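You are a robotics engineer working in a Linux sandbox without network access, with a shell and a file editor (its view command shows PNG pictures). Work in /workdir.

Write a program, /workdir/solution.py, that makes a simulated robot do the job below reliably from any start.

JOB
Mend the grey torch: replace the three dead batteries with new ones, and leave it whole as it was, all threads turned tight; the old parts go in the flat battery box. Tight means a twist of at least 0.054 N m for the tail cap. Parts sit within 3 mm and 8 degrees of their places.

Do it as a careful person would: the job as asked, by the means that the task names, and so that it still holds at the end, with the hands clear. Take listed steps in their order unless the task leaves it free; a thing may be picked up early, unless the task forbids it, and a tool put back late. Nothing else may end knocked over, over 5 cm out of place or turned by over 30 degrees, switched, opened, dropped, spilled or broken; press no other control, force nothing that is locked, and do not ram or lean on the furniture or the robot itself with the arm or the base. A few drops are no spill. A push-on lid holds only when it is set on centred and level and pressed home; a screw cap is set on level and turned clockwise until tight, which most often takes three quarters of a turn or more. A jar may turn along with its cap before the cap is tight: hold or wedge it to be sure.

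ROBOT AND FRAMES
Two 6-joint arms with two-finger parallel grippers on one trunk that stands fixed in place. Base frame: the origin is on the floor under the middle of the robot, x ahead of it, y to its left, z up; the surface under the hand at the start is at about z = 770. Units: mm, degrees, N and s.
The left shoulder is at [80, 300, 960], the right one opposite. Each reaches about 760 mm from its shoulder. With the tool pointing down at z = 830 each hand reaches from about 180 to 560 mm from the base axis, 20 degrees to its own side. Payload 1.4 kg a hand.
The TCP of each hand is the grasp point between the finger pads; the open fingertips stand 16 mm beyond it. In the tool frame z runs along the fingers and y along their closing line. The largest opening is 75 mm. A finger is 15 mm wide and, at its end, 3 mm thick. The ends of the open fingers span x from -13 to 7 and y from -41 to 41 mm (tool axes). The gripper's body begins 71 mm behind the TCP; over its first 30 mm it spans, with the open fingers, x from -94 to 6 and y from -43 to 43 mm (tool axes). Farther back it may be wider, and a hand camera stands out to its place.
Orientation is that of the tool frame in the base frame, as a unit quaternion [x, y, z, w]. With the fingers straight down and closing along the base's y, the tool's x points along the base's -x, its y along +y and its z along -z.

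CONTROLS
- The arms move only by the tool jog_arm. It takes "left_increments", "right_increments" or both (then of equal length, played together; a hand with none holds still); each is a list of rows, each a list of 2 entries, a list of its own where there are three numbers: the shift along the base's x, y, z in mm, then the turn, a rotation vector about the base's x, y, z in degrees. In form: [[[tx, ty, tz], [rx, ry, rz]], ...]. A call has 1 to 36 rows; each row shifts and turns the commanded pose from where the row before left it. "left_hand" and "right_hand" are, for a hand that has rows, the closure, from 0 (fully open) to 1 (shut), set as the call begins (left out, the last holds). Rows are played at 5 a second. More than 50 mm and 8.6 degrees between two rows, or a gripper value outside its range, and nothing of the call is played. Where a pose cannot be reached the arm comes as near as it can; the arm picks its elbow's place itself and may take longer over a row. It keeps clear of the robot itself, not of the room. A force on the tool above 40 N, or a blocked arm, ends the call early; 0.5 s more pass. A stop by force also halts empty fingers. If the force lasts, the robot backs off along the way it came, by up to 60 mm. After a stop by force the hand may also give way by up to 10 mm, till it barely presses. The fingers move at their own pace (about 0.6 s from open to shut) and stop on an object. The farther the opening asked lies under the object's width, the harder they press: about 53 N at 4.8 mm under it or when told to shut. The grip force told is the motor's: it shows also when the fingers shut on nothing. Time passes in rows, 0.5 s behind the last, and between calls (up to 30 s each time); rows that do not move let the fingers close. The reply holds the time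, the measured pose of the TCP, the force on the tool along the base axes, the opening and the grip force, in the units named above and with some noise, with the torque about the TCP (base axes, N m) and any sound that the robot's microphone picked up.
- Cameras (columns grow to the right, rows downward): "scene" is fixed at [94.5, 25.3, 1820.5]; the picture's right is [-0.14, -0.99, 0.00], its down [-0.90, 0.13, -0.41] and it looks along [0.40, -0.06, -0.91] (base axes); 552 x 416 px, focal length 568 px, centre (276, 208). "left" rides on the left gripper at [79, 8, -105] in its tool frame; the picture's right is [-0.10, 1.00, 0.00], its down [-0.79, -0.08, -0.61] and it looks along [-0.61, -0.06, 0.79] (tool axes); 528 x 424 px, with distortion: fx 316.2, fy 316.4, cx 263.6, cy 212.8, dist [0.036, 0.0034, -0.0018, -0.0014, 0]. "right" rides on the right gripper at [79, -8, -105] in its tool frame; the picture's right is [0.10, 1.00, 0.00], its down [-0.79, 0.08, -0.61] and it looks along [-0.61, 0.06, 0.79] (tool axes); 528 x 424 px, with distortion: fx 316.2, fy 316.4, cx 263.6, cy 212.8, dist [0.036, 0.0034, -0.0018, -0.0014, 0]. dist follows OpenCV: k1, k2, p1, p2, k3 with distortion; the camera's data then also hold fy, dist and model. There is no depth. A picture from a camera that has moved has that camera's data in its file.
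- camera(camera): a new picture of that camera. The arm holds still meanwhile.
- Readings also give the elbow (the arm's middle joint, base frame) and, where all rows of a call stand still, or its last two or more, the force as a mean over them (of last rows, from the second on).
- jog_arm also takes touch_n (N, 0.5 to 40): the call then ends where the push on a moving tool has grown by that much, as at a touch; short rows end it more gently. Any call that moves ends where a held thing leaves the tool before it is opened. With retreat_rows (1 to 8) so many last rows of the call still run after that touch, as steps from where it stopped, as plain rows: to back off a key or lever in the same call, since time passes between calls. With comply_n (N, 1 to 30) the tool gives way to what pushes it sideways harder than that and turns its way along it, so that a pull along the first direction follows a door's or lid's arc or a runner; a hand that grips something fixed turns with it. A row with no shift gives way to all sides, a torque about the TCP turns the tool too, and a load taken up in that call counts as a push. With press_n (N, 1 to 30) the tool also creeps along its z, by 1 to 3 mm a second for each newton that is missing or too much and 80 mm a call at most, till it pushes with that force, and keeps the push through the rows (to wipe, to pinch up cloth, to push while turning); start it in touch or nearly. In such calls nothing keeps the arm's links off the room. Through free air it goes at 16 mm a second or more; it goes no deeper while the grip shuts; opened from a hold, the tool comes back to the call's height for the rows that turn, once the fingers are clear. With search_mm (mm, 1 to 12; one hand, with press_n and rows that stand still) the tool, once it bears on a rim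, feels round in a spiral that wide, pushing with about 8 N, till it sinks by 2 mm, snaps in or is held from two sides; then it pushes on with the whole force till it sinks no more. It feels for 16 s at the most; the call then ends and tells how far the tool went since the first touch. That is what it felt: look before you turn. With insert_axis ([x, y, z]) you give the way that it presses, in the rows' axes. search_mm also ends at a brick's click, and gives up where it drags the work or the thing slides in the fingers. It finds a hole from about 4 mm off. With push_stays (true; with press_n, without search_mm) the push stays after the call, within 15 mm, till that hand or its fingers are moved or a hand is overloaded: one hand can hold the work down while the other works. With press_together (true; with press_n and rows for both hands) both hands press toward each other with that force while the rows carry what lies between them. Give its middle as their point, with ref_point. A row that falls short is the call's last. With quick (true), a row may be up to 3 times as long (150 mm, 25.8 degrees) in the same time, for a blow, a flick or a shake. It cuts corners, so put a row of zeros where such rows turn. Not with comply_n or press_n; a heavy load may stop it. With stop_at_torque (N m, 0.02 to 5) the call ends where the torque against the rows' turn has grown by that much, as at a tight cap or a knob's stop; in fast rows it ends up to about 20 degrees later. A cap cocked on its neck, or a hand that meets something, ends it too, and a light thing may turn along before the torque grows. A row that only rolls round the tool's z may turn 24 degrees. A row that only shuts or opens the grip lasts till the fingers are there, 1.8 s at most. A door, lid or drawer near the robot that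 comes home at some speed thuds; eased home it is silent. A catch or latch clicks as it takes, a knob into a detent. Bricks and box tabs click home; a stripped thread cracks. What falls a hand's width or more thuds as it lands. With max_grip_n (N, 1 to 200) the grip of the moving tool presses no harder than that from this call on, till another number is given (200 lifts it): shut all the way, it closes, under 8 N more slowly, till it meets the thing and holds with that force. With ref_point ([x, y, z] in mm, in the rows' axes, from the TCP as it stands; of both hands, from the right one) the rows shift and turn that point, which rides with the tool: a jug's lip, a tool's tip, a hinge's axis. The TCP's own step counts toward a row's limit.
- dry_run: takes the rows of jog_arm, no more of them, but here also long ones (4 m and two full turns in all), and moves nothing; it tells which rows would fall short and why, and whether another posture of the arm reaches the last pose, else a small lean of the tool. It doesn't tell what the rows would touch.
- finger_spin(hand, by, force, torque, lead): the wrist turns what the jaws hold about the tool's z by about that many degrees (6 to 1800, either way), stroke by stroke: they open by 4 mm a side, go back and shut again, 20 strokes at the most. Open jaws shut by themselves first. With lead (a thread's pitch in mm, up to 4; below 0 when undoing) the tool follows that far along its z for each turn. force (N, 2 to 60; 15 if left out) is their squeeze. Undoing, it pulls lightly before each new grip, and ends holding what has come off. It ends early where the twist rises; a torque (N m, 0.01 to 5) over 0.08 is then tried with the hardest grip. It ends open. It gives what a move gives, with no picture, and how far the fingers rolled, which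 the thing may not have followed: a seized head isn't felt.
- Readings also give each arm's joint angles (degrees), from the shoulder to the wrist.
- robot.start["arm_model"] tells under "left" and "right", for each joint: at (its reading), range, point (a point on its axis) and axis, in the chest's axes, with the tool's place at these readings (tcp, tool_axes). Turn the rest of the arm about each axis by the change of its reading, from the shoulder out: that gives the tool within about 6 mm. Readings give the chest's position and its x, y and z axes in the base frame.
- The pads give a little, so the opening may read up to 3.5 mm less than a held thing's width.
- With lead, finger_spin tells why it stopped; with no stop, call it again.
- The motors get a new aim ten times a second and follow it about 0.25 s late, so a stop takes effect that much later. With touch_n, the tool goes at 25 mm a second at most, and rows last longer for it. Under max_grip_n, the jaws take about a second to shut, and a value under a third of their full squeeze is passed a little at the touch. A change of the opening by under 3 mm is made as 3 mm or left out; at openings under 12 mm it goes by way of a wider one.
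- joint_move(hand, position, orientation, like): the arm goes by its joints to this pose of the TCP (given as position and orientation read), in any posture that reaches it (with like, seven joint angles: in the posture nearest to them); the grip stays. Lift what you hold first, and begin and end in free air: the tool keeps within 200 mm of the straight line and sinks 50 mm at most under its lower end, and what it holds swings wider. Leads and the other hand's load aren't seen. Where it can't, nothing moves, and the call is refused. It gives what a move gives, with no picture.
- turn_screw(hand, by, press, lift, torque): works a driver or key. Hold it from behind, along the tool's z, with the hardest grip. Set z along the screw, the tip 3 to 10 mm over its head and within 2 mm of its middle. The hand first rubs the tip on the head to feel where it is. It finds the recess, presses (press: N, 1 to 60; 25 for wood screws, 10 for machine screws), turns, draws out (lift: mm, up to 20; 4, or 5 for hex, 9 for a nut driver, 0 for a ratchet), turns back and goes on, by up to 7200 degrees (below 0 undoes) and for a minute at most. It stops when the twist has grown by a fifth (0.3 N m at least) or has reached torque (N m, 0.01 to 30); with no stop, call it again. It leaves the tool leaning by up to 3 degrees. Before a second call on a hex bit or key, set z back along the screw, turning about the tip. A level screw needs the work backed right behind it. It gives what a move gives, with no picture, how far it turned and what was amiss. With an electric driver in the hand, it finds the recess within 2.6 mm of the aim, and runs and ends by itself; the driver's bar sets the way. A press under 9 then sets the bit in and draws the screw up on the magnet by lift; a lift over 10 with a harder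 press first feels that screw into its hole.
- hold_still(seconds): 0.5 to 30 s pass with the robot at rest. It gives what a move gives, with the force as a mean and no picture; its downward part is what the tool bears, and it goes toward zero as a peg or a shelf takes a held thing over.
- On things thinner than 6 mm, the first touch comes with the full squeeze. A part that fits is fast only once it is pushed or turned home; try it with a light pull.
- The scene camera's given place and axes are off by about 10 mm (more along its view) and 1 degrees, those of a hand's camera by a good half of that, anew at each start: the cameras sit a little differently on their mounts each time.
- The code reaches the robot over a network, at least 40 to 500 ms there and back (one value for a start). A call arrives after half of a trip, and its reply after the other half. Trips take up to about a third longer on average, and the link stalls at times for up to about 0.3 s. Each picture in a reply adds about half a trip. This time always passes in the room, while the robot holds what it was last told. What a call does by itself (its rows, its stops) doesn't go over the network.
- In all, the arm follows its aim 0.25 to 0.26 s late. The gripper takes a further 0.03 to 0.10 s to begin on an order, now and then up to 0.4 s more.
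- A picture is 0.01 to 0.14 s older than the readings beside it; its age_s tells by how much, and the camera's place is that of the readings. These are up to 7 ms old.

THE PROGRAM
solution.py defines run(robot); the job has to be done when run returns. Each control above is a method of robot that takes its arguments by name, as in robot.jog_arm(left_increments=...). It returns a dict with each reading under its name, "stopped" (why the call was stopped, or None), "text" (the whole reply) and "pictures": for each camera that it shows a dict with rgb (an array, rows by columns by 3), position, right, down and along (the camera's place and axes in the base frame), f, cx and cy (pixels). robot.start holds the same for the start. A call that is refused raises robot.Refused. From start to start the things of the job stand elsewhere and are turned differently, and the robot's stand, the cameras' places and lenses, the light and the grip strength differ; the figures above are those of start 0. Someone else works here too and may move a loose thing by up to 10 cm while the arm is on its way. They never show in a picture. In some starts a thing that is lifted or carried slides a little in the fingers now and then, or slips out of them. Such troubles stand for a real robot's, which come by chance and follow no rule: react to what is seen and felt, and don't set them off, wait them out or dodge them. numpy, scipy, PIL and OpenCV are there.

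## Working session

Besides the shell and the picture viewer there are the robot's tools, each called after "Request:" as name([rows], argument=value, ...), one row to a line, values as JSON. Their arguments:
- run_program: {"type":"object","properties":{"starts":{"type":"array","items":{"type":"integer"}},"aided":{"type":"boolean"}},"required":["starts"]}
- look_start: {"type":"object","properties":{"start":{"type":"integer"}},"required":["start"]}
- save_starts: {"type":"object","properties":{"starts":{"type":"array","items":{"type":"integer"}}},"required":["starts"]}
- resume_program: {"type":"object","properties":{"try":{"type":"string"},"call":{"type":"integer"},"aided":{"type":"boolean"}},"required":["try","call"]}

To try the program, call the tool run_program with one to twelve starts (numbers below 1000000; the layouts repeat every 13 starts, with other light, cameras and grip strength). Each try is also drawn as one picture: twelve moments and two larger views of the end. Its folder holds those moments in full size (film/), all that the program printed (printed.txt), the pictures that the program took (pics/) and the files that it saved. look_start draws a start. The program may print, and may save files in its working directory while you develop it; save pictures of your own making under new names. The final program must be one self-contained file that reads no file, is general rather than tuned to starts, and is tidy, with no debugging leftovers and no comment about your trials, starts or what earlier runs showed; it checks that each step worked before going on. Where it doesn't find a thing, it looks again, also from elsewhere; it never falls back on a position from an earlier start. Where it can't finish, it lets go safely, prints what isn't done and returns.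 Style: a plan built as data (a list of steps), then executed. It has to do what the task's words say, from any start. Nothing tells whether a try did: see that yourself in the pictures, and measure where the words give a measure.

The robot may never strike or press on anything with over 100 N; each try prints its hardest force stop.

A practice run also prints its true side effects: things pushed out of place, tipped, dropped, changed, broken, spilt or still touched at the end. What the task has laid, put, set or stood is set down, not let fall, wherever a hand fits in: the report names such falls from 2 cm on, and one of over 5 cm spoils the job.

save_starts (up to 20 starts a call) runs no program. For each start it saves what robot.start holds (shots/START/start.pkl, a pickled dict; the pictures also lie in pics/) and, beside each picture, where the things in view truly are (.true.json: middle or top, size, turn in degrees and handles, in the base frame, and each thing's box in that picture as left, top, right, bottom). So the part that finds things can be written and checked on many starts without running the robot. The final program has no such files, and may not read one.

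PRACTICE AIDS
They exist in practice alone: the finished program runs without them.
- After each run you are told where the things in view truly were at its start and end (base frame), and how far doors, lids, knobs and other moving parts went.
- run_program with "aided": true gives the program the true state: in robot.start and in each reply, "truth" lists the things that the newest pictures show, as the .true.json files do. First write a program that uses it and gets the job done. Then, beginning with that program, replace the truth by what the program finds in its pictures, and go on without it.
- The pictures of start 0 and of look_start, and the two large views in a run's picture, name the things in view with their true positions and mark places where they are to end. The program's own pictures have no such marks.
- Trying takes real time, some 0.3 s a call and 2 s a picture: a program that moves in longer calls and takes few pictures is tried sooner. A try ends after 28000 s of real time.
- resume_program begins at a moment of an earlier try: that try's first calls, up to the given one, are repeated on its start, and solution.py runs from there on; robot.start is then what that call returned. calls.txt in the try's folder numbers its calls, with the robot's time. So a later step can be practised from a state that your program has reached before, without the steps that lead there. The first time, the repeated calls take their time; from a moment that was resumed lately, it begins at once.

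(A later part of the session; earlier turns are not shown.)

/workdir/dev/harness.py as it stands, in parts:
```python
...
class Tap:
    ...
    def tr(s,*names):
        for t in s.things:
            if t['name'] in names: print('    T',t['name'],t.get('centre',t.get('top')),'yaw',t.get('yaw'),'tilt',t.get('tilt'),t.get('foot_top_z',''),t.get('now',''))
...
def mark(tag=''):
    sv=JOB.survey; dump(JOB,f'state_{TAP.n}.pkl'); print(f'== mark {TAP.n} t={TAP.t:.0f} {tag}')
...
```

```bash
cd /workdir && cat src/64_handling.py src/30_view.py
```

```text
    # -- finding things

    def look_at(self, arm, target, way, distance):
        """A picture of a place, taken as nearly along a given way as may be."""
        def eye(across, along, roll, far):
            gaze = np.stack([across, along, -np.ones_like(roll)], -1)
            return back(frame(target, gaze, heading(roll)), far) @ inv(GAZE)

        def lay_out(*values):
            tool = eye(*values)
            height = carry(tool, TIP * EZ)[:, 2] - self.room.top
            return (angle((tool @ GAZE)[:, :3, 2], way) / 8 + np.abs(values[3] - distance) / 50
                    + shortfall(height, distance - 170, distance - 165)), [{arm: tool}]

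        goal = eye(*self.choose([(-1, 1.5), (-1.2, 1.2), (-150, 150), (distance, distance + 90)],
                                lay_out, None, None, "look"))
        self.make_way(arm.other, goal, back(goal, -80))
        self.travel(arm, goal)
        return arm.look()

    def scan(self, arm, target, distance=310):
        """Pictures of a part of the table from three sides."""
        if arm.load is None and arm.width < 70:
            arm.jaws(75)
        target = np.r_[target[:2], self.room.top]
        outward = azimuth(target - arm.pivots[0])
        return [self.look_at(arm, target, heading(outward + side, -68), distance)
                for side in (-85, 0, 85)]

    def fit_resting(self, thing, guess, views, spread=5.0):
        upright = abs(guess[2, 2]) > 0.7
        phase = 25 if thing.shape.fins else 0
        about = frame(guess[:3, 3], EZ, guess[:3, 0 if upright else 2])
        turns = [0.3, 0.3, phase] if upright else [phase, 1, spread]
        return fit_shape(thing.shape, guess, [spread, spread, 1.5] + turns, views, about)

    def spot(self, thing, views):
        """Search pictures for a resting thing, and note its place if it is there."""
        allowed = (MAP[..., 0] > self.room.edge) & self.room.before_card(MAP)
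        for each in self.things:
            if each is not thing and each.holder is None:
                allowed &= norm((MAP - each.at[:3, 3])[..., :2]) > 9
        shape, top, guesses = thing.shape, self.room.top, []
        length = shape.high - shape.low
        if shape in (TORCH_SHAPE, CAP_SHAPE):
            guesses = [(back(where, shape.high), match) for where, match
                       in sightings(views, power_symbol, (9, 9), top + length, allowed, 3)]
        for where, match in sightings(views, thing.likeness, (length, 2 * shape.radius),
                                      top + shape.radius, allowed, 2):
            guesses += [(back(frame(where[:3, 3], way * where[:3, 0], EZ),
                              (shape.low + shape.high) / 2), match) for way in (1, -1)]
        fits = [self.fit_resting(thing, guess, views) for guess, match in guesses if match > 0.2]
        print("  spot", thing.name, [round(float(m), 2) for _, m in guesses], [(w[:3, 3].round(), round(float(s), 2)) for w, s in fits])  #D
        axis = EZ if thing.at is None else thing.at[:3, 2]
        where, strength = max(fits, key=lambda fit: fit[1] + 0.1 * fit[0][:3, 2] @ axis,
                              default=(None, 0))
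        if strength > FOUND:
            thing.seen_at(where)
        return strength > FOUND

    def find(self, thing, arm):
        """Look for a resting thing where it was last, and then all over the table."""
        places = [] if thing.at is None else [thing.at[:2, 3]]
        for place in places + [(380, 200), (400, 20)]:
            if self.spot(thing, self.scan(arm, place)):
                return
        raise Lost(thing)

    def fit_held(self, thing, guess, views):
        lengthwise = np.abs(thing.grip[:3, 2])
        own = all(view.side == thing.holder.side for view in views)
        shifts = np.hypot([2.5, 0.4, 2] if own else 3, 3.5 * lengthwise * (1 - EY))
        turns = [1, 3, 1] * (1 - lengthwise) + 10 * lengthwise * bool(thing.shape.fins)
        return fit_shape(thing.shape, guess, np.r_[shifts, turns], views, back(thing.holder.at, -8))

    def measure(self, thing, views):
        """Correct a thing's pose from pictures in which it should be about where expected."""
        if thing.holder is not None and [view.side for view in views] == [thing.holder.side]:
            thing.pass_to(thing.holder)
        fit = self.fit_resting if thing.holder is None else self.fit_held
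        where, strength = max((fit(thing, thing.at @ twirl(phase), views) for phase in thing.phases),
                              key=lambda each: each[1])
        print("  measure", TAP.n, thing.name, gap(where, thing.at), round(float(strength), 2))  #D
        if strength < (FOUND if thing.holder is None else FOUND / 2):
            raise Lost(thing)
        thing.seen_at(where)
        thing.phases = [0]

    def measure_both(self):
        """Find how the left hand's load stands to the right one's, as both cameras see it."""
        part, work = (arm.load for arm in self.arms)
        ahead, beside = (arm.look() for arm in self.arms)
        self.measure(work, [beside])
        seen = work.at
        self.measure(work, [ahead])
        middle = carry(inv(work.at), (self.left.at + self.right.at)[:3, 3] / 2)
        beside.camera = moved(beside.camera, carry(work.at, middle) - carry(seen, middle))
        self.measure(part, [ahead, beside])

    # -- taking and leaving things

    def close_in(self, arm, thing, goal, within, distances=(55, 30, 0)):
        """Bring the open fingers around a thing by sight; goal() is the pose for that.
        Returns the last picture."""
        self.travel(arm, back(goal(), distances[0]))
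        self.measure(thing, [arm.look()])
        for here, there in zip(distances, distances[1:]):
            arm.settle(back(goal(), here), 6 if there else 4)
            arm.go(back(goal(), there), 3, pace=10)
            view = arm.look()
            self.measure(thing, [view])
        arm.settle(goal(), within)
        return view

    def grip(self, arm, thing, grasp):
        if abs(arm.jaws(0, grasp.force) - grasp.width) > 3:
            print("  grip", arm.width)  #D
            arm.jaws(grasp.opening)
            arm.go(back(arm.at, 40))
            raise Trouble(f"the {arm.side} hand got no proper hold of the {thing.name}")
        print("  grip", TAP.n, thing.name, arm.width)  #D
        thing.grasp = grasp

    def tips_above_table(self, tool, width):
        tips = grid([-6, 5], [-width / 2 - 3, width / 2 + 3], [TIP])
        return shortfall(carry(tool, tips)[..., 2].min(-1) - self.room.top, 0, 2)

    def pick(self, arm, thing, grasp, cost=no_cost):
        """Lift a resting thing. cost(where, tool) tells which grips are to be preferred."""
        def lay_out(swivel, share):
            tool = aim(thing.at, grasp.grip(share), swivel)
            return (cost(thing.at, tool) + angle(tool[:, :3, 2], -EZ) / 60
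                    + self.tips_above_table(tool, grasp.opening),
                    [{arm: each} for each in (tool, back(tool, 55), raised(tool, 40))])

        swivel, share = self.choose([(-180, 180), (0, 1)], lay_out, grasp.opening, [thing],
                                    f"pick up the {thing.name}")

        def goal():
            return aim(thing.at, grasp.grip(share), swivel)

        self.make_way(arm.other, goal(), back(goal(), 70))
        arm.jaws(grasp.opening)
        self.close_in(arm, thing, goal, grasp.within)
        self.grip(arm, thing, grasp)
        thing.pass_to(arm)
        arm.go(raised(arm.at, 40), pace=6)

    def put_down(self, arm, cost=no_cost):
        """Set an arm's load, if any, on bare table. cost(where) tells which spots are best."""
        def lay_out(x, y, bearing, swivel, share):
            where = placed(x, y, height, bearing, 90 * upright)
            tool = aim(where, thing.grip, swivel)
            later = aim(where, thing.usual.grip(share), swivel * upright)
            return (cost(where) + self.crowding(thing, where) + 5 * np.abs(tool[:, 2, 1])
                    + self.tips_above_table(raised(tool, 3), arm.width + 12),
                    [{arm: each} for each in (tool, back(tool, 55), raised(tool, 40))]
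                    + [{thing.taker: later}, {thing.taker: back(later, 55)}])

        thing = arm.load
        if thing is None:
            return
        upright = thing.usual in (BY_TAIL, BY_CAP)
        height = self.room.top + (-thing.shape.low if upright else thing.shape.radius)
        x, y, bearing, swivel, _ = self.choose(
            [(self.room.edge, 520), (-220, 420), (-180, 180), (-180, 180) if upright else (-12, 12),
             (0, 1)], lay_out, thing.usual.opening, [thing], f"set down the {thing.name}")
        self.set_down(arm, aim(placed(x, y, height, bearing, 90 * upright), thing.grip, swivel))

    def crowding(self, thing, where):
        """A cost for leaving a thing near others, or where it may roll off the table."""
        balls = place_balls(where, thing.shape.balls)
        gaps = [(self.room.leeway(balls[..., :3]) - balls[..., 3]).min(-1)]
        gaps += [ball_gap(balls, place_balls(each.at, each.shape.balls)) - 8
                 for each in self.things if each is not thing and each.holder is None]
        brink = np.maximum(self.room.edge + 110 - where[:, 0, 3], 0) / 60
        return shortfall(np.min(gaps, 0), 8, 40) + brink + np.abs(where[:, 1, 2])

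    def set_down(self, arm, goal):
        """Lower the load to the tool pose goal. The fingers first fence it in till it is still."""
        thing = arm.load
        self.make_way(arm.other, goal, back(goal, 70))
        self.travel(arm, raised(goal, 35))
        where = goal @ thing.grip
        self.check_grip(arm)
        goal = where @ inv(thing.grip)
        arm.go(raised(goal, 5), 1.5, pace=8)
        arm.settle(raised(goal, 0.5), 0.8, tries=5)
        thing.pass_to(None)
        width = arm.width
        arm.jaws(width + 5)
        arm.play([], 6)
        arm.jaws(min(width + 16, 75))
        arm.go(back(arm.at, 50), pace=8)
        self.measure(thing, [arm.look()])

    def check_grip(self, arm):
        """Look how the load lies in the fingers."""
        self.measure(arm.load, [arm.look()])

    def meet(self, thing, poses, what, cost=no_cost, slope=(-70, 70), tilts=(0,)):
        """Take a held thing to where the other hand can work on it, also after some tilts.

        poses(where, swivel, share) lists the poses that this hand has to take if the thing is
        at where. swivel and share are free to choose; the best ones are returned."""
        def holding(x, y, z, bearing, elevation, swivel, tilt=0):
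            return aim(placed(x, y, z, bearing, elevation + tilt), thing.grip, swivel)

        def lay_out(*values):
            tools = [holding(*values[:6], tilt) for tilt in tilts]
            moments = [{arm: tool, arm.other: other} for tool in tools
                       for other in poses(tool @ thing.grip, *values[6:])]
            (tool, other), where = moments[0].values(), tools[0] @ thing.grip
            return (self.room.peril(where[:, :3, 3]) + cost(where, other),
                    moments + [{arm: tool, arm.other: back(other, 55)}, {arm: back(tool, 45)}])

        arm = thing.holder
        values = self.choose(
            [(max(self.room.edge, 220), 440), (-120, 140), (850, 1000), (-180, 180), slope,
             (-100, 100), (-180, 180), (0, 1)], lay_out, 45, [each.load for each in self.arms], what)
        tool = holding(*values[:6])
        self.make_way(arm.other, tool)
        self.travel(arm, tool)
        arm.settle(tool, 2)
        return values[6:]

    def hand_over(self, thing, grasp, cost=no_cost):
        def poses(where, swivel, share):
            return [aim(where, grasp.grip(share), swivel)]

        giver, taker = thing.holder, thing.holder.other
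        choice = self.meet(thing, poses, f"hand over the {thing.name}", cost)
        taker.jaws(grasp.opening)
        self.close_in(taker, thing, lambda: poses(thing.at, *choice)[0], grasp.within)
        self.grip(taker, thing, grasp)
        thing.pass_to(taker)
        self.relax()
        giver.jaws(min(giver.width + 20, 75))
        giver.go(back(giver.at, 45), pace=10)

    def hold(self, arm, thing, grasp, cost=no_cost):
        """See to it that an arm has a thing in a certain grasp."""
        if arm.load is thing and thing.grasp is grasp:
            return
        self.put_down(arm)
        if thing.holder is None:
            self.pick(arm, thing, grasp, cost)
        else:
            self.hand_over(thing, grasp, cost)


# ---------------------------------------------------------------- pictures

# Outline of one finger in the tool frame, at no opening, as its own camera sees it.
FINGER = np.array([[-38.8, 1.48, -21.3], [-18.4, 0.1, 1.4], [-5.7, 0.16, 15.9], [4.6, 0.16, 15.7],
                   [5.3, 2.67, 16.2], [5.5, 7.54, -11.8], [5.7, 20.63, -43.5]])


def camera_pose(picture):
    return frame(picture["position"], picture["along"], picture["right"])


def sample(image, pixels):
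    """Interpolated values of an image at pixels [..., (column, row)]."""
    flat = np.asarray(pixels, np.float32).reshape(-1, 2)
    padded = np.resize(flat, (len(flat) // 1024 + 1, 1024, 2))
    values = cv2.remap(image, padded, None, cv2.INTER_LINEAR, borderMode=cv2.BORDER_REPLICATE)
    return values.reshape(-1, *image.shape[2:])[:len(flat)].reshape(
        pixels.shape[:-1] + image.shape[2:])


class View:
    """A picture of a hand camera, with the true place from which it was taken."""

    def __init__(self, picture, arm):
        self.rgb, self.side, self.width = picture["rgb"], arm.side, arm.width
        self.focal = np.array([picture["f"], picture.get("fy", picture["f"])])
        self.centre = np.array([picture["cx"], picture["cy"]])
        self.lens = np.array(picture.get("dist", np.zeros(5)), float)
        self.q = arm.inverse(arm.base @ camera_pose(picture) @ inv(arm.read_mount))
        self.lash, self.ground = arm.lash, arm.ground
        self.hands = [(each.at, each.width) for each in (arm, arm.other)]
        self.tone = np.log(cv2.GaussianBlur(self.rgb.astype(np.float32), (0, 0), 0.7) + 8)
        self.locate(arm)

    def locate(self, arm):
        self.tool = arm.forward(self.q + arm.error(self.q, self.lash))
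        self.camera = self.tool @ arm.mount
        self.free = np.ones(self.rgb.shape[:2], np.uint8)     # 0 where the hand itself is seen
        finger = np.vstack([FINGER, [[6, 29, -62], [6, 29, -72], [-55, 2, -40]]])
        parts = [(finger + EY * self.width / 2) * [1, side, 1] for side in (-1, 1)]
        parts.append(np.array([[6, -70, -59], [6, 70, -59], [6, 70, -85], [6, -70, -85]]))
        for part in parts:
            cv2.fillPoly(self.free, [self.project(carry(self.tool, part)).round().astype(int)], 0)
        self.free = cv2.erode(self.free, np.ones((5, 5)), borderValue=0)

    def project(self, points, camera=None):
        local = carry(inv(self.camera if camera is None else camera), points)
        flat = np.clip(local[..., :2] / np.maximum(local[..., 2:], 1), -3, 3)
        x, y = flat[..., 0], flat[..., 1]
        k1, k2, p1, p2, k3 = self.lens
        r2 = x * x + y * y
        gain = 1 + r2 * (k1 + r2 * (k2 + r2 * k3)) + 2 * (p1 * y + p2 * x)
        return np.stack([x * gain + p2 * r2, y * gain + p1 * r2], -1) * self.focal + self.centre

    def colour(self):
        """Lightness, redness and yellowness of each pixel, against the table top's."""
        return (self.tone - self.ground) @ np.float32([[1 / 3, 1, 0], [1 / 3, -1, 1], [1 / 3, 0, -1]])

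    def values(self, image, points):
        """What an image of this view holds where points of the room lie; NaN if unseen."""
        pixels = self.project(points)
        values = sample(image, pixels)
        values[sample(self.free, pixels) == 0] = np.nan
        return values

    def flatten(self, pixels):
        """Pixels as points of the undistorted image plane."""
        flat = (np.asarray(pixels, float) - self.centre) / self.focal
        return cv2.undistortPoints(flat.reshape(-1, 1, 2), np.eye(3), self.lens).reshape(flat.shape)

    def rays(self, pixels):
        return unit(np.insert(self.flatten(pixels), 2, 1, -1) @ self.camera[:3, :3].T)

    def on_level(self, pixels, height):
        rays, eye = self.rays(pixels), self.camera[:3, 3]
        return eye + rays * (height - eye[2]) / np.minimum(rays[..., 2:], -1e-3)


def consensus(values):
    """The median over the views that see a point; NaN where none does."""
    ranked = np.sort(values, 0)
    count = np.isfinite(ranked).sum(0, keepdims=True)
    return np.take_along_axis(ranked, np.r_[(count - 1) // 2, count // 2], 0).mean(0)
```

```bash
cd /workdir && cat src/45_shapes.py src/50_room.py
```

```text
# ---------------------------------------------------------------- shapes in pictures

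def in_hand(points, width):
    """Which points of the tool frame lie within the fingers or the gripper's body."""
    x, y, z = np.moveaxis(points, -1, 0)
    out = np.abs(y) - width / 2
    finger = ((z < TIP + 0.7) & (z > -71) & (x < 6.5) & (x > -75) & (x + 7 > 0.88 * (z - TIP))
              & (out > 0) & (out < np.maximum(6.3 - 0.175 * z, 3.5 - 0.41 * z)))
    return finger | ((np.abs(z + 85) < 22) & (np.abs(x + 44) < 50) & (np.abs(y) < 45))


class Shape:
    """A thing made of rods along its z axis: (x, y, radius, lower end, upper end, paint).
    Rings (radius, height, paint) are marks on it, and fins are given by their azimuth."""

    def __init__(self, *rods, rings=(), fins=()):
        self.rods, self.rings, self.fins = rods, rings, fins
        self.radius = max(rod[2] for rod in rods)
        self.low, self.high = min(rod[3] for rod in rods), max(rod[4] for rod in rods)
        inset = min(0.7 * self.radius, (self.high - self.low) / 2)
        self.balls = grid([0], [0], np.linspace(self.low + inset, self.high - inset, 4),
                          [self.radius])

    def holds(self, points):
        inside = np.zeros(points.shape[:-1], bool)
        for x, y, radius, low, high, _ in self.rods:
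            inside |= ((norm(points[..., :2] - (x, y)) < radius - 0.2)
                       & (points[..., 2] > low + 0.1) & (points[..., 2] < high - 0.1))
        for fin in self.fins:
            local = points @ turn(EZ * fin) - FIN[0] / 2 * EX
            inside |= (np.abs(local) < FIN / 2 - 0.05).all(-1)
        return inside

    def edges(self, eye):
        """Short pieces of the outline as seen from eye: points, outward ways and paint."""
        def pieces(points, outward, paint):
            outward = np.broadcast_to(outward, points.shape)
            return [(p, o.mean(0), paint)
                    for p, o in zip(points.reshape(-1, 6, 3), outward.reshape(-1, 6, 3))]

        def along(low, high):
            return np.linspace(low + 0.5, high - 0.5, 6 * round((high - low) / 7))[:, None] * EZ

        result = []
        for x, y, radius, low, high, paint in self.rods:
            middle = np.array([x, y, 0])
            facing = azimuth(eye - middle)
            half = np.degrees(np.arccos(min(1, radius / norm((eye - middle)[:2]))))
            for way in heading(facing - half), heading(facing + half):
                result += pieces(middle + radius * way + along(low, high), way, paint)
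            ways = heading(facing + (np.linspace(-60, 60, 18) if radius < 6 else np.r_[0:360:5]))
            for end, way in (low, -EZ), (high, EZ):
                result += pieces(middle + radius * ways + end * EZ, way, paint)
        for radius, height, paint in self.rings:
            ways = heading(np.r_[0:360:5 if radius > 6 else 10])
            result += pieces(radius * ways + height * EZ, ways, paint)
        for fin, side in itertools.product(self.fins, (-1, 1)):
            way = side * heading(fin + 90)
            result += pieces(FIN[0] * heading(fin) + FIN[1] / 2 * way + along(-22, 22), way, None)
        return result


class Outline:
    """A shape's visible edges in one view, and how the picture looks across each of them."""

    def __init__(self, shape, where, view, reach):
        eye = carry(inv(where), view.camera[:3, 3])
        points, outward, paints = map(np.array, zip(*shape.edges(eye)))
        ends = points[:, [0, 2, 5], None]
        sight = ends + unit(eye - ends) * np.r_[0.6:25:0.6, 25:100:2][:, None]
        hidden = shape.holds(sight)
        for tool, width in view.hands:
            hidden |= in_hand(carry(inv(tool) @ where, sight), width)
        pixels = view.project(carry(where, points))
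        seen = ~hidden.any((1, 2)) & (sample(view.free, pixels) > 0).all(1)
        self.view, self.points, pixels = view, carry(where, points[seen]), pixels[seen]
        normals = unit(pixels[:, -1] - pixels[:, 0])[:, ::-1] * [1, -1]
        beyond = view.project(carry(where, points[seen, 2] + outward[seen])) - pixels[:, 2]
        self.normals = normals * np.where((beyond * normals).sum(1) < 0, -1, 1)[:, None]
        steps = np.arange(-4 * reach - 4, 4 * reach + 5) / 4
        across = pixels[:, :, None] + steps[:, None] * self.normals[:, None, None]
        colours = sample(np.exp(view.tone - view.ground), across).mean(1)
        level = gaussian_filter1d(colours.mean(2), 20)[:, 4:-4, None]
        drop = (colours[:, :-8] - colours[:, 8:]) / level
        contrast = norm(drop) / 0.2 + (paints[seen] == "olive")[:, None] * np.clip(
            drop @ [-25, 25, 0], 0, 1)
        for paint, weights in PAINTS.items():
            contrast = np.where((paints[seen] == paint)[:, None], np.maximum(drop @ weights, 0),
                                contrast)
        ridge = -gaussian_filter1d(drop.sum(2), 2, order=1) * 20
        self.scores = np.log1p(np.where((paints[seen] == "line")[:, None], np.maximum(ridge, 0),
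                                        contrast))

    def slopes(self, about):
        """By how many pixels each piece moves for a step along and about the axes of a pose."""
        middles = self.points.mean(1)
        nudges = np.array([about @ moved(np.eye(4), step) @ inv(about) for step in np.eye(6) / 10])
        shifts = self.view.project(carry(nudges, middles)) - self.view.project(middles)
        return 10 * (shifts * self.normals).sum(2)


def fit_shape(shape, guess, spread, views, about=None):
    """The pose near guess at which the shape's outline suits the views best.

    spread tells how far off the guess may be, along and about the axes of a pose. Returns
    the pose and by how much the edges there stand out."""
    def rate(steps):
        columns = np.float32(4 * (steps @ slopes + reach))
        rows = np.broadcast_to(np.arange(len(table), dtype=np.float32), columns.shape).copy()
        edges = cv2.remap(table, columns, rows, cv2.INTER_LINEAR).sum(1)
        return edges - 0.5 * norm(steps + total) ** 2

    spread, random = np.array(spread, float), np.random.default_rng(0)
    about = pose(guess[:3, 3]) if about is None else about
    where, total = guess, np.zeros(6)
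    for reach, count, blurs in (48, 15000, (2.5, 1.6, 1)), (16, 0, (1.5, 1, 0.6, 0.3)):
        outlines = [Outline(shape, where, view, reach) for view in views]
        scores = np.vstack([outline.scores for outline in outlines])
        if len(scores) < 6:
            return guess, 0.0
        scores -= scores.mean(1, keepdims=True)
        slopes = np.hstack([outline.slopes(about) for outline in outlines]) * spread[:, None]
        steps = np.vstack([np.zeros((100, 6)), random.normal(size=(count, 6))])
        for blur in blurs:
            table = np.float32(gaussian_filter1d(scores, 4 * blur))
            scatter = inv(slopes @ slopes.T / len(table) / (0.5 * blur) ** 2 + 5 / blur * np.eye(6))
            for _ in range(3):
                best = steps[np.argsort(-rate(steps))[:100]]
                tries = random.multivariate_normal(np.zeros(6), scatter, (20, 100)) + best
                steps = np.vstack([best, *tries])
        step = steps[np.argsort(-rate(steps))[:1 if count else 20]].mean(0)
        strength = rate(step[None])[0] / len(table)
        change = about @ moved(np.eye(4), step * spread) @ inv(about)
        where, about, total = change @ where, change @ about, total + step
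    return where, strength


def plus_end(cell, view):
    """Above 0 if the ring that is printed near a cell's plus end lies up the pose's z axis."""
    facing = azimuth(carry(inv(cell), view.camera[:3, 3]))
    heights = np.outer([1, -1], np.arange(8, 15.5, 0.5))[..., None] + [-2.5, 0, 2.5]
    skin = 5.2 * heading(facing + np.arange(-36, 37, 6)) + heights[..., None, None] * EZ
    green = sample(view.tone[..., 1], view.project(carry(cell, skin)))
    steps = green[:, :, 1:2] - green[:, :, ::2]
    ring = np.percentile([steps.min(2), -steps.max(2)], 20, axis=-1).max((0, 2))
    print("  ring", ring)  #D
    return ring[0] - ring[1]


PAINTS = {"red": [6.0, -3, -3], "white": [0.0, 2, 6], "on wood": [-4.5, 0, 8]}
FIN = np.array([11.5, 1.0, 49])
SLOTS = (0, 120, 240)
SEAT = 6.6
CARRIER_END = 26.2
MOUTH = 38.0                               # from the middle of the torch to its open end
BARREL = [(0, 0, 16, -52, -21, "olive"), (0, 0, 14.1, -21, MOUTH, "olive")]
GROOVES = [(15.3, -20.5, "line"), (14.1, -14, "line"), (14.1, 17, "line"), (14.1, 27.2, "line")]
BODY_SHAPE = Shape(*BARREL, rings=GROOVES + [(12.4, MOUTH, None)])
TORCH_SHAPE = Shape(BARREL[0], (0, 0, 14.1, -21, 52.5, "olive"),
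                    rings=GROOVES + [(14.1, 37.3, "line"), (10.5, 52.5, None), (2.8, 52.5, "white")])
CAP_SHAPE = Shape((0, 0, 14.1, 0, 14.5, "olive"), (0, 0, 12.3, -2.5, 0, None),
                  rings=[(10.5, 14.5, None), (2.8, 14.5, "white")])
DEAD_SHAPE = Shape((0, 0, 5.2, -22, 21.3, "red"))
FRESH_SHAPE = Shape((0, 0, 5.2, -22, 21.3, "white"))
RACKED_SHAPE = Shape((0, 0, 5.2, -6, 21.3, "on wood"))


def carrier_shape(paints):
    discs = [(0, 0, 12, -CARRIER_END, -24.2, None), (0, 0, 12, 24.2, CARRIER_END, None)]
    cells = [(*SEAT * heading(slot)[:2], 5.2, -21.5, 21.5, paint)
             for slot, paint in zip(SLOTS, paints) if paint]
    return Shape(*discs, *cells, fins=[slot + 60 for slot in SLOTS])


# ---------------------------------------------------------------- the room

MAP_STEP = 4.0
MAP = grid(np.arange(140, 800, MAP_STEP), np.arange(-560, 560, MAP_STEP), [0]).reshape(165, -1, 3)
STAND = np.array([150.0, 68, 22])
BOX = np.array([95.0, 75, 42])
CLUTTER_HEIGHT = 44
CARD = np.array([435.0, 100, 320])                          # with the prop behind it
CARD_LEAN = 27


def colour_map(views, height):
    """Lightness, redness and yellowness over the map, for what lies at a height."""
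    seen = [view.values(view.colour(), MAP + height * EZ) for view in views]
    return np.moveaxis(consensus(seen), -1, 0)


def opened(mask, size):
    return cv2.morphologyEx(mask.astype(np.uint8), cv2.MORPH_OPEN, np.ones((size, size))) > 0


def wooden(light, red, yellow):
    return (light > 0.3) & (red > 0) & (red + yellow > 0.17) & (yellow < 0.6)


def reddish(light, red, yellow):
    return (red > 0.2) & (yellow < 0.25)


def bright_red(light, red, yellow):
    return red > 0.45


def white(light, red, yellow):
    return (light > 0.5) & (np.abs(red) < 0.2) & (yellow < 0.08)


def olive(light, red, yellow):
    return (np.abs(cv2.GaussianBlur(red, (0, 0), 2) + 0.11) < 0.07) & (light < 1)


def power_symbol(light, red, yellow):
    """A small light mark with nothing as light all around it."""
    spots = []
    for radius in 6, 9, 13:
        ring = cv2.circle(np.zeros((2 * radius + 1,) * 2, np.uint8), (radius, radius), radius, 1)
        blurred = cv2.GaussianBlur(light, (0, 0), radius / 4)
        spots.append(blurred - cv2.dilate(blurred, ring))
    return np.clip(cv2.dilate(np.max(spots, 0) * (np.abs(red) < 0.25), np.ones((13, 13))) * 3, 0, 1)


def sightings(views, likeness, size, height, allowed=True, count=1):
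    """The places at a height where an oblong patch of a certain look stands out most, as
    poses with x along the patch, each with how well it matches (about 0 to 1)."""
    images = [np.float32(likeness(*cv2.split(view.colour()))) for view in views]
    seen = [view.values(image, MAP + height * EZ) for view, image in zip(views, images)]
    seen = np.nansum(seen, 0) / np.maximum(np.isfinite(seen).sum(0), min(len(views), 2.5))
    half = int(size[0] * 0.6 / MAP_STEP) + 4
    offsets = grid(*[np.arange(-half, half + 1) * MAP_STEP] * 2, [0]).reshape(2 * half + 1, -1, 3)
    yaws, matches = np.arange(0, 180, 180 if size[0] == size[1] else 4), []
    for yaw in yaws:
        out = (np.abs(offsets @ turn(yaw * EZ))[..., :2] - np.divide(size[:2], 2)).max(-1)
        rim, around = (out < 0) & (out > -14), (out > 1) & (out < 13)
        matches.append(cv2.filter2D(seen, -1, rim / rim.sum() - around / around.sum()))
    match, yaws, found = np.max(matches, 0) * allowed, yaws[np.argmax(matches, 0)], []
    for _ in range(count):
        best = np.unravel_index(match.argmax(), match.shape)
        found.append((pose(MAP[best] + height * EZ, turn(yaws[best] * EZ)), match[best]))
        match[norm(MAP - MAP[best]) < 20] = 0
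    return found


def box_distance(where, size, points):
    out = np.abs(carry(inv(where), points)) - np.divide(size, 2)
    return norm(np.maximum(out, 0)) + np.minimum(out.max(-1), 0)


class Room:
    """The table, and what stands on it besides the torch's parts and the cells."""

    def __init__(self, views):
        self.top = TABLE_Z - 2.5
        light, red, yellow = colour_map(views, self.top)
        bare = (light < 0.55) & (np.abs(red) < 0.17) & (np.abs(yellow) < 0.2)
        rows = opened(bare[:, 125:190].mean(1, keepdims=True) > 0.55, 13)
        self.edge = MAP[rows.argmax(), 0, 0]
        self.find_card((light > 0.85) & (np.abs(red) < 0.17) & (yellow < 0.08))
        self.stand = self.box = None
        self.find_stand(views)
        self.find_box(views)
        clutter = opened(~bare, 3) & (MAP[..., 0] > self.edge + 10)
        if self.stand is not None:
            clutter &= box_distance(self.stand, STAND, MAP + self.stand[2, 3] * EZ) > np.where(red > -0.17, 55, 0)
        self.clutter = MAP_STEP * cv2.distanceTransform(np.uint8(~clutter), cv2.DIST_L2, 5)

    def find_card(self, paper):
        paper = opened(paper & (MAP[..., 0] > self.edge + 150), 3)
        foot = MAP[paper.argmax(0), np.arange(paper.shape[1])][paper.any(0)]

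        def on_line(choice):
            point, yaw = choice
            return np.abs((foot - point) @ heading(yaw)) < 6

        line = max(itertools.product(foot[::4], range(-30, 31)), key=lambda c: on_line(c).sum())
        foot = foot[on_line(line)]
        foot = max((foot[np.abs(foot[:, 1] - y - 212) <= 212] for y in foot[:, 1]), key=len)
        corner = frame(foot[0] + self.top * EZ, EZ, foot[0] - foot[-1]) @ spin(-CARD_LEAN * EX)
        self.card = corner @ pose(CARD * [-0.49, 0.45, 0.47])

    def find_stand(self, views):
        [(where, match)] = sightings(views, wooden, STAND, self.top + STAND[2])
        print("stand", where[:3, 3], match)  #D
        self.stand = where if match > 0.5 else self.stand
        return match > 0.5

    def find_box(self, views):
        [(where, match)] = sightings(views, reddish, BOX, self.top + BOX[2])
        print("box", where[:3, 3], match)  #D
        self.box = where if match > 0.45 else self.box
        return match > 0.45

    def distance(self, points):
        """How far points are from everything but the table top."""
        beside = sample(self.clutter, ((points - MAP[0, 0]) / MAP_STEP)[..., 1::-1])
        above = points[..., 2] - self.top - CLUTTER_HEIGHT
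        gaps = [np.where(beside > 0, np.hypot(beside, np.maximum(above, 0)), above),
                box_distance(self.card, CARD, points),
                box_distance(pose([0, 0, 850]), [270, 900, 130], points)]
        gaps += [box_distance(back(where, size[2] / 2), size, points)
                 for where, size in ((self.stand, STAND), (self.box, BOX)) if where is not None]
        return np.min(gaps, 0)

    def before_card(self, points):
        spots = points * [1, 1, 0] + self.top * EZ
        across, behind, _ = np.moveaxis(carry(inv(self.card), spots), -1, 0)
        return (np.abs(across) > CARD[0] / 2) | (behind < -CARD[1] / 2)

    def leeway(self, points):
        """How much bare table there is around the spots under some points."""
        spots = points * [1, 1, 0] + (self.top + 5) * EZ
        return np.minimum(self.distance(spots), spots[..., 0] - self.edge)

    def peril(self, points):
        """A cost for holding something high up, or not over bare table."""
        return (np.maximum(60 - self.leeway(points), 0) / 50 + (points[..., 2] - self.top) / 100
                + np.maximum(self.edge + 90 - points[..., 0], 0) / 50)
```

```bash
cd /workdir && cat dev/harness.py dev/e17.py dev/e16.py mk.py lg dev/ed.py; cat dev/mock.py dev/t16.py
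```

```text
# ---- development harness
import pickle,time,os,traceback
np.set_printoptions(precision=2,suppress=True,linewidth=200)
class Tap:
    def __init__(s,robot,n=0): s.rb=robot; s.start=robot.start; s.n=n; s.log=[]; s.things=robot.start.get('truth',[]); s.truth={t['name']:t for t in s.things}; s.t=0
    def __getattr__(s,name):
        def f(**kw):
            r=getattr(s.rb,name)(**kw); s.n+=1; s.t=r.get('time',s.t)
            if r.get('truth'): s.things=r['truth']; s.truth.update({t['name']:t for t in s.things})
            extra=[l for l in r['text'].split('\n') if not l.startswith(('time','left_','right_','chest','taken','left joints allow','right joints allow'))]
            if r['stopped'] or extra: print('  !',s.n,name,r['stopped'],[e[:150] for e in extra])
            s.log.append((s.n,name,kw,{k:v for k,v in r.items() if k not in('pictures','truth')})); return r
        return f
    def tr(s,*names):
        for t in s.things:
            if t['name'] in names: print('    T',t['name'],t.get('centre',t.get('top')),'yaw',t.get('yaw'),'tilt',t.get('tilt'),t.get('foot_top_z',''),t.get('now',''))
def _vget(v): return {k:x for k,x in v.__dict__.items() if k not in('colour','tone','grey','free')}|{'_free':np.packbits(v.free>0)}
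def _vset(v,d):
    if isinstance(d.get('hands'),dict): d['hands']=list(d['hands'].values())
    v.__dict__.update(d); v.tone=np.log(cv2.GaussianBlur(v.rgb.astype(np.float32),(0,0),.7)+8); v.free=np.unpackbits(v.__dict__.pop('_free')).reshape(v.rgb.shape[:2])
View.__getstate__,View.__setstate__=_vget,_vset
import types,copyreg
class Pk(pickle.Pickler):
    def persistent_id(s,o):
        if isinstance(o,Tap): return 'TAP'
        if isinstance(o,(Grasp,Shape)):
            for k,x in list(globals().items()):
                if x is o and k.isupper(): return k
        if isinstance(o,(type,types.FunctionType)) and globals().get(o.__name__) is o and o.__module__==Tap.__module__: return o.__name__
class Up(pickle.Unpickler):
    def persistent_load(s,p): return globals().get(p)
def dump(o,f):
    with open(f,'wb') as h: Pk(h).dump(o)
def load(f): return Up(open(f,'rb')).load()
VIEWS={}; _look=Arm.look
def look(a,*p,**k):
    v=_look(a,*p,**k); v.n=TAP.n; v.truth=TAP.things; v.tag='/'.join(f.name for f in traceback.extract_stack()[-5:-1]); VIEWS[v.n]=v; return v
Arm.look=look
_fit=fit_shape
def fit_shape(shape,guess,spread,views,about=None):
    r=_fit(shape,guess,spread,views,about)
    views[-1].__dict__.setdefault('fits',[]).append((shape,guess,*r)); return r
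def explain(s,lay_out,v,width,touched):
    c,ms=lay_out(*np.array([v],float).T); print('    cost',np.round(c,2),np.round(v,1))
    for m in ms:
        q={a:a.inverse(t) for a,t in m.items()}
        print('     ',[(a.side,x[0].round(),a.margin(x)[0].round()) for a,x in q.items()],'room',s.clearance(q,width,touched).round(1))
def mark(tag=''):
    sv=JOB.survey; dump(JOB,f'state_{TAP.n}.pkl'); print(f'== mark {TAP.n} t={TAP.t:.0f} {tag}')
def refresh(J):
    C=globals().get('Job',Body); fresh=C.__new__(C); J.__class__=C
    class R0: start=pickle.load(open('/workdir/shots/1/start.pkl','rb'))
    fresh.__init__(R0)
    for o,f in zip([J]+J.arms,[fresh]+fresh.arms):
        o.__dict__.pop('band',0)
        for k,x in f.__dict__.items(): o.__dict__.setdefault(k,x)
    for k,x in J.__dict__.items():
        for t in (x if isinstance(x,list) else [x]):
            if isinstance(t,Thing):
                if hasattr(t,'taker'): t.taker=getattr(J,t.taker.side)
                for kk,xx in fresh.cap.__dict__.items(): t.__dict__.setdefault(kk,xx)
    for a in J.arms: a.twists[:,:3,:3]=np.cross(np.eye(3),a.axes[:,None]); a.twists[:,:3,3]=np.cross(a.pivots,a.axes)
    J.left.other,J.right.other=J.right,J.left; return J
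def dev(robot,main,resume):
    global TAP,JOB
    TAP=Tap(robot,resume[1] if resume else 0); import sys; out=sys.stdout; sys.stdout=open('log.txt','w',buffering=1)
    if resume: JOB=refresh(load(f'/workdir/runs/{resume[0]}/state_{resume[1]}.pkl'))
    else: JOB=globals().get('Job',Body)(TAP)
    try: main(JOB)
    except Exception: print(traceback.format_exc()); print(traceback.format_exc()[-200:],file=out)
    finally: mark('end'); dump(VIEWS,'views.pkl'); dump(TAP.log,'log.pkl'); sys.stdout=out
def show(a,tag=''): print(tag,'#',TAP.n,a.side,a.at[:3,3],'q',a.q.round(1),'F',a.force,'M',a.moment,'w',a.width)
def main(j):
    P=lambda f,*a:(f,a)
    for f,a in (P(j.take_out_carrier),P(j.put_down,j.right),P(j.present_slot,'red'),P(j.pull_cell,j.dead[0]),P(j.fetch_cell,j.fresh[0])):
        f(*a); TAP.tr('torch','tail cap','battery carrier'); mark(f.__name__)
def main(j):
    P=lambda f,*a:(f,a)
    for f,a in (P(j.take_stock),P(j.take_torch),P(j.unscrew_cap),P(j.park_cap),P(j.take_out_carrier),P(j.pull_cell,j.dead[0]),P(j.fetch_cell,j.fresh[0])):
        f(*a); j.survey=[]; TAP.tr('torch','tail cap','battery carrier'); mark(f.__name__)
#!/usr/bin/env python3
# mk.py [dev/eN.py [try call]] ; no args = final
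import sys,glob,re
s=''.join(open(f).read() for f in sorted(glob.glob('/workdir/src/*.py')))
if len(sys.argv)==1: s=''.join(l for l in s.splitlines(True) if not l.rstrip().endswith('#D')).rstrip()+'\n'
else:
    r=(sys.argv[2],int(sys.argv[3])) if len(sys.argv)>2 else None
    s+=open('/workdir/dev/harness.py').read()+open(sys.argv[1]).read()+f'\ndef run(robot): dev(robot,main,{r})\n'
compile(s,'solution.py','exec'); open('/workdir/solution.py','w').write(s)
#!/bin/bash
# lg [run]  -> log of a run
d=$(ls -d /workdir/runs/${1:-0}* | tail -1); [ -z "$1" ] && d=$(ls -d /workdir/runs/* | tail -1); sed 's/  */ /g; s/array//g' $d/log.txt
def sub(p,*pairs):
    import glob
    p=glob.glob('/workdir/src/'+p+'*')[0] if '/' not in p else p
    s=open(p).read()
    for a,b in zip(pairs[::2],pairs[1::2]):
        assert s.count(a)==1,(p,a,s.count(a)); s=s.replace(a,b)
    open(p,'w').write(s)
def redef(p,name,text):
    """replace a def/class (any indent) by text"""
    import glob,re
    p=glob.glob('/workdir/src/'+p+'*')[0]; L=open(p).read().split('\n')
    i=[k for k,l in enumerate(L) if re.match(r' *(def|class) '+name+r'\b',l)]; assert len(i)==1,(name,i); i=i[0]
    ind=len(L[i])-len(L[i].lstrip()); j=i+1
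    while j<len(L) and (not L[j].strip() or len(L[j])-len(L[j].lstrip())>ind): j+=1
    while not L[j-1].strip(): j-=1
    L[i:j+(0 if text else 1)]=text.strip('\n').split('\n') if text else []; open(p,'w').write('\n'.join(L))
# kinematic mock: planning only
exec(open('/workdir/dev/off.py').read())
import builtins
class TAP: n=0; t=0; tr=staticmethod(lambda *a:None)
def mark(t=''): pass
def _play(a,commands,rest=1,others=(),**o):
    n=0
    for x,cs in((a,commands),(a.other,others)):
        n=max(n,len(x.rows(cs)))
        for c in cs: b=x.band(c); x.q=np.clip(x.q,c-b,c+b)
    TAP.n+=1; TAP.t+=(n+rest)*.2+.9
Arm.play=_play
def _look(a): TAP.n+=1; TAP.pics+=1; a.camera=np.eye(4); return a
def plus_end(*a): return np.random.randn()
def show(*a): pass
Arm.look=_look
def _jaws(a,w,force=200): TAP.n+=1; TAP.t+=2; a.width=w; return w
Arm.jaws=_jaws
Arm.strain=lambda *a,**k:np.zeros(6)
def fit_shape(shape,guess,*a,**k): return guess,1.
def layout(s):
    f=f'/workdir/dev/lay{s}.pkl'
    if not os.path.exists(f):
        j=state(f'014_start{s}',72); j.T={(t['name'],tuple(t.get('centre',t.get('top')))) for v in j.survey for t in v.truth}; j.map_room(); j.survey=[]; dump(j,f)
    TAP.n=TAP.t=TAP.pics=0; return refresh(load(f))
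exec(open('/workdir/dev/mock.py').read())
def _grip(s,a,t,g): a.jaws(g.width); t.grasp=g
Body.grip=_grip
def _free(s,f): s.left.go(back(s.left.at,40)); return True
Job.comes_free=_free
for s in map(int,sys.argv[1:]):
    j=layout(s); t=time.time(); j.torch.place=pose(np.array([p for n,p in j.T if n=='torch'][0])-[3,0,2.5]); j.things=[j.torch]+j.fresh; print('---',s,j.room.edge)
    for c,p in zip(j.fresh,sorted([p for n,p in j.T if n=='new white battery'],key=lambda p:p[1])): c.place=pose(np.array(p)-[3,0,2.5])
    try:
        j.take_torch(); j.unscrew_cap(); j.park_cap(); j.take_out_carrier(); j.carrier.grip=j.carrier.grip@twirl(s*60+30)
        for d,f in zip(j.dead,j.fresh):
            j.pull_cell(d); j.fetch_cell(f); j.seat_cell(f)
    except Trouble as e: print('TROUBLE',e,[f.name for f in traceback.extract_tb(e.__traceback__)])
    print(round(time.time()-t,1),TAP.t,TAP.n,TAP.pics)
```

```bash
cd /workdir && cat > dev/e18.py <<'E'
def main(j):
    P=lambda f,*a:(f,a)
    for f,a in (P(j.pull_cell,j.dead[0]),P(j.fetch_cell,j.fresh[0]),P(j.seat_cell,j.fresh[0])):
        f(*a); TAP.tr('torch','battery carrier'); mark(f.__name__)
E
./mk.py dev/e18.py 029_start3 282
```

```text
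(no output)
```

Request:
resume_program(try="029_start3", call=282, aided=true)

```text
start 3: the program ran to its end; ended at 646 s after 43 calls; force stops 0; side effects: torch carrier is still touched; picture: runs/030_start3/film.png
truly, at the start (base frame, mm): torch middle [316.0, 228.0, 822.0], turned -39.0 degrees; new white battery middle [387.0, 355.0, 798.0], turned 149.0 degrees; new white battery middle [386.0, 310.0, 798.0], turned 149.0 degrees; new white battery middle [386.0, 265.0, 798.0], turned 149.0 degrees; tail cap middle [316.0, 228.0, 867.0], turned -39.0 degrees; flat battery box top [556.0, -125.0, 773.0], turned -77.0 degrees; lower case middle [415.0, -305.0, 796.0], turned -90.0 degrees; battery stand middle [404.0, 310.0, 781.0], turned -91.0 degrees; grey torch button middle [316.0, 228.0, 875.0], slid to -0.0 (shut 0.0, open 2.0); assembly board middle [355.0, -305.0, 779.0], turned -90.0 degrees; upper case middle [305.0, -305.0, 792.0], turned -90.0 degrees; grey torch zoom head middle [316.0, 228.0, 786.0], slid to 0.0 (shut 0.0, open 14.0); dynamo middle [415.0, -170.0, 791.0], turned -90.0 degrees; lamp board middle [415.0, -440.0, 794.0], turned -90.0 degrees; test battery box middle [542.0, -280.0, 791.0], turned -95.0 degrees; untested alkaline battery middle [542.0, -306.0, 779.0], turned 17.0 degrees
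truly, at the end (base frame, mm): battery carrier middle [485.0, -39.0, 845.0], turned 108.0 degrees; torch middle [347.0, 28.0, 786.0], turned 91.0 degrees; new white battery middle [387.0, 355.0, 798.0], turned 149.0 degrees; new white battery middle [386.0, 310.0, 798.0], turned 149.0 degrees; new white battery middle [386.0, 265.0, 798.0], turned 149.0 degrees; tail cap middle [338.0, 419.0, 779.0], turned -171.0 degrees; dead battery middle [344.0, 105.0, 775.0], turned -27.0 degrees; dead battery middle [486.0, -44.0, 849.0], turned 9.0 degrees; flat battery box top [556.0, -125.0, 773.0], turned -77.0 degrees; grey torch carrier third contact spring middle [464.0, -49.0, 842.0], slid to 1.2 (shut 0.0, open 3.0); grey torch carrier first contact spring middle [463.0, -36.0, 841.0], slid to -0.0 (shut 0.0, open 3.0); storage cell middle [405.0, -53.0, 789.0], turned -90.0 degrees; small gear middle [415.0, -105.0, 788.0], turned -90.0 degrees; battery stand middle [404.0, 310.0, 781.0], turned -91.0 degrees; flat alkaline battery middle [556.0, -125.0, 800.0], turned -127.0 degrees; flat alkaline battery middle [556.0, -125.0, 789.0], turned 76.0 degrees
truly, parts that move: grey torch button slides from 0 (shut) to 2 (open) mm: -0 at the start, -0 to -0 on the way, -0 at the end; grey torch zoom head slides from 0 (shut) to 14 (open) mm: 0 at the start, 0 to 0.1 on the way, 0.1 at the end; grey torch carrier first contact spring slides from 0 (shut) to 3 (open) mm: 1.2 at the start, -0 to 1.5 on the way, -0 at the end; grey torch carrier third contact spring slides from 0 (shut) to 3 (open) mm: 1.2 at the start, 1.2 to 1.2 on the way, 1.2 at the end
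n
    self.measure(thing, [arm.look()])
    ~~~~~~~~~~~~^^^^^^^^^^^^^^^^^^^^^
  File "solution.py", line 1381, in measure
    raise Lost(thing)
<run_path>.Lost: the new cell is not where it should be
```

```bash
cd /workdir && ./lg; cat fv.py sv.py; cat dev/off.py
```

```text
 askew [116.31 123.69 3.69]
 choose pull a cell [ 419.59 121.48 850. -157.99 -20.43 -60.78 177.02 0.5 ] 1.59
 measure 289 carrier [-0.15 0.21 -0.16 2.08 1.13 1.41] 0.41
 measure 292 carrier [ 0.37 -0.96 0.16 -0.01 0.22 0.07] 0.38
 ring [-0.03 0.4 ]
 grip 305 dead cell 9.0
 pull 307 7 4.6 9.0
 pull 308 10 56.5 9.0
 measure 311 dead cell [ 0.84 0.62 0.66 -0.1 0.34 -0.14] 0.8
 choose set down the dead cell [339.95 104.24 -26.6 0.08 0.09] 0.79
 choose make way [480. -37.1 854.79 -6.07] 2.47
 measure 314 dead cell [-0.31 0.14 -1.2 1.95 3.88 0.17] 0.8
 measure 322 dead cell [ 0.11 -0.27 -0.22 0.19 0.38 0.05] 0.88
 T battery carrier [485.0, -39.0, 844.0] yaw 107.0 tilt 108 [821.0, 868.0] 
 T torch [347.0, 28.0, 786.0] yaw 91.0 tilt 90 [767.0, 805.0] 
== mark 322 t=640 pull_cell
 choose pick up the new cell [41.7 0.5] 1.57
 measure 325 new cell [ 0.41 -1.48 -0.23 -0.01 0. 0. ] 0.17
Traceback (most recent call last):
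 File "solution.py", line 1860, in dev
 try: main(JOB)
 ~~~~^^^^^
 File "solution.py", line 1867, in main
 f(*a); TAP.tr('torch','battery carrier'); mark(f.__name__)
 ~^^^^
 File "solution.py", line 1744, in fetch_cell
 self.pick(self.left, cell, BY_TOP)
 ~~~~~~~~~^^^^^^^^^^^^^^^^^^^^^^^^^
 File "solution.py", line 1440, in pick
 self.close_in(arm, thing, goal, grasp.within)
 ~~~~~~~~~~~~~^^^^^^^^^^^^^^^^^^^^^^^^^^^^^^^^
 File "solution.py", line 1402, in close_in
 self.measure(thing, [arm.look()])
 ~~~~~~~~~~~~^^^^^^^^^^^^^^^^^^^^^
 File "solution.py", line 1381, in measure
 raise Lost(thing)
<run_path>.Lost: the new cell is not where it should be

== mark 325 t=646 end
#!/usr/bin/env python3
# fv.py run size scale cols n...   views with their fits -> v/a.png
exec(open('/workdir/dev/off.py').read())
V=views(sys.argv[1]); size,sc,cols=int(sys.argv[2]),float(sys.argv[3]),int(sys.argv[4]); K=sorted(V); ns=[]
for a in sys.argv[5:] or [':']:
    if ':' in a: ns+=eval(f'K[{a}]')
    elif '..' in a: lo,hi=map(int,a.split('..')); ns+=[k for k in K if lo<=k<=hi]
    else: ns.append(int(a))
ims=[];L=[]
for n in ns:
    v=V[n]; F=getattr(v,'fits',[]); best={}
    for f in F:
        if f[3]>=best.get(id(f[0]),f)[3]: best[id(f[0])]=f
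    F=list(best.values())
    ims.append(crop(v,F[-1][2][:3,3] if F else carry(v.tool,8*EZ),size,sc,[Outline(f[0],f[2],v,2).points for f in F])); L.append(f'{n}{v.side[0]} '+' '.join(f'{f[3]:.2f}' for f in F))
sheet(ims,cols,labels=L)
#!/usr/bin/env python3
# sv.py run [size scale cols] n...   views of a run -> v/a.png (size 0 = whole)
exec(open('/workdir/dev/off.py').read())
sheet([np.zeros((8,8,3))]); V=views(sys.argv[1]); size,sc,cols=int(sys.argv[2]),float(sys.argv[3]),int(sys.argv[4]); K=sorted(V); ns=[]
for a in sys.argv[5:] or [':']:
    if ':' in a: ns+=eval(f'K[{a}]')
    elif '..' in a: lo,hi=map(int,a.split('..')); ns+=[k for k in K if lo<=k<=hi]
    else: ns.append(int(a))
sheet([crop(V[n],None,size,sc) if size else cv2.resize(V[n].rgb,None,fx=sc,fy=sc,interpolation=cv2.INTER_AREA) for n in ns],cols,labels=[f'{n}{V[n].side[0]}' for n in ns])
# offline access to the solution's source
import glob,pickle,sys,time,os,json
exec(''.join(open(f).read() for f in sorted(glob.glob('/workdir/src/*.py'))))
np.set_printoptions(precision=2,suppress=True,linewidth=200)
def oldviews(d):
    log=pickle.load(open(f'/workdir/runs/{d}/log.pkl','rb')); st=log[0][2]; A={h:Arm(None,st,h) for h in('left','right')}; V=[]
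    for n,kw,r in log:
        if 'left_position' in r:
            for a in A.values(): a.read(r)
        if n=='camera' and kw['camera']!='scene': V.append(View(r['pictures'][kw['camera']],A[kw['camera']]))
    return list(A.values()),V
exec(open('/workdir/dev/harness.py').read())
def rdir(d): return sorted(glob.glob('/workdir/runs/'+('*' if d=='last' else d+'*' if len(d)==3 else d)))[-1]
def views(d): return load(rdir(d)+'/views.pkl')
def state(d,n=None):
    d=rdir(d).split('/')[-1]
    fs=sorted(glob.glob(f'/workdir/runs/{d}/state_*.pkl'),key=lambda f:int(f.split('_')[-1][:-4])); return refresh(load(fs[-1] if n is None else f'/workdir/runs/{d}/state_{n}.pkl'))
def sheet(ims,cols=3,out='a',labels=None,gam=.6):
    h=max(i.shape[0] for i in ims); w=max(i.shape[1] for i in ims); W=np.zeros((h*-(-len(ims)//cols),w*min(cols,len(ims)),3),np.uint8)
    for k,i in enumerate(ims):
        i=np.ascontiguousarray((255*(np.clip(i if i.ndim==3 else np.dstack([i]*3),0,255)/255)**gam).astype(np.uint8))
        if labels is not None: cv2.putText(i,str(labels[k]),(2,12),0,.45,(255,255,0))
        W[h*(k//cols):,w*(k%cols):][:i.shape[0],:i.shape[1]]=i
    cv2.imwrite(f'/workdir/v/{out}.png',W[:,:,::-1])
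def crop(v,at=None,size=180,sc=2,pts=(),im=None):
    c=v.project(v.tool[:3,3] if at is None else np.array(at,float)); o=np.round(c-size/2)
    i=cv2.warpAffine(v.rgb if im is None else im,np.array([[sc,0,-o[0]*sc],[0,sc,-o[1]*sc]],float),(int(size*sc),)*2,flags=cv2.INTER_CUBIC)
    for P,col in zip(pts,((0,255,0),(0,255,255),(255,0,255),(255,255,0))*9):
        for p in (v.project(np.reshape(P,(-1,3)))-o)*sc: cv2.circle(i,tuple(int(x) for x in np.round(p)),1,col,-1) if np.size(P)<30 else cv2.circle(i,tuple(int(x) for x in np.round(p)),0,col,-1)
    return i
def plot(*ys,w=500,h=300,x=None,step=None):
    im=np.full((h,w,3),255,np.uint8); lo,hi=min(np.min(y) for y in ys),max(np.max(y) for y in ys)+1e-9
    Y=lambda y:h-8-(np.array(y)-lo)/(hi-lo)*(h-16); step=step or 10**np.round(np.log10((hi-lo)/5))
    for g in np.arange(np.ceil(lo/step),hi/step)*step: cv2.line(im,(0,int(Y(g))),(w,int(Y(g))),(215,)*3); cv2.putText(im,f'{g:.4g}',(0,int(Y(g))),0,.35,(0,0,0))
    for y,c in zip(ys,((255,0,0),(0,0,255),(0,150,0),(200,0,200),(0,170,170),(0,0,0))*9):
        X=np.arange(len(y)) if x is None else np.array(x); P=np.c_[(X-X.min())/np.ptp(X)*(w-40)+35,Y(y)]; cv2.polylines(im,[(P*16).astype(np.int32)],False,c,1,cv2.LINE_AA,4)
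    return im
def cyl(c,ax,r,hs,step=6):
    F=frame(c,ax,[.1,.2,1]); return carry(F,[r*heading(a)+h*EZ for a in range(0,360,step) for h in hs])
def over(shape,T,v,size=140,sc=3.5): return crop(v,T[:3,3],size,sc,[Outline(shape,T,v,2).points])
```

```bash
cd /workdir && ./fv.py 030 170 2 4
```

```text
(no output)
```

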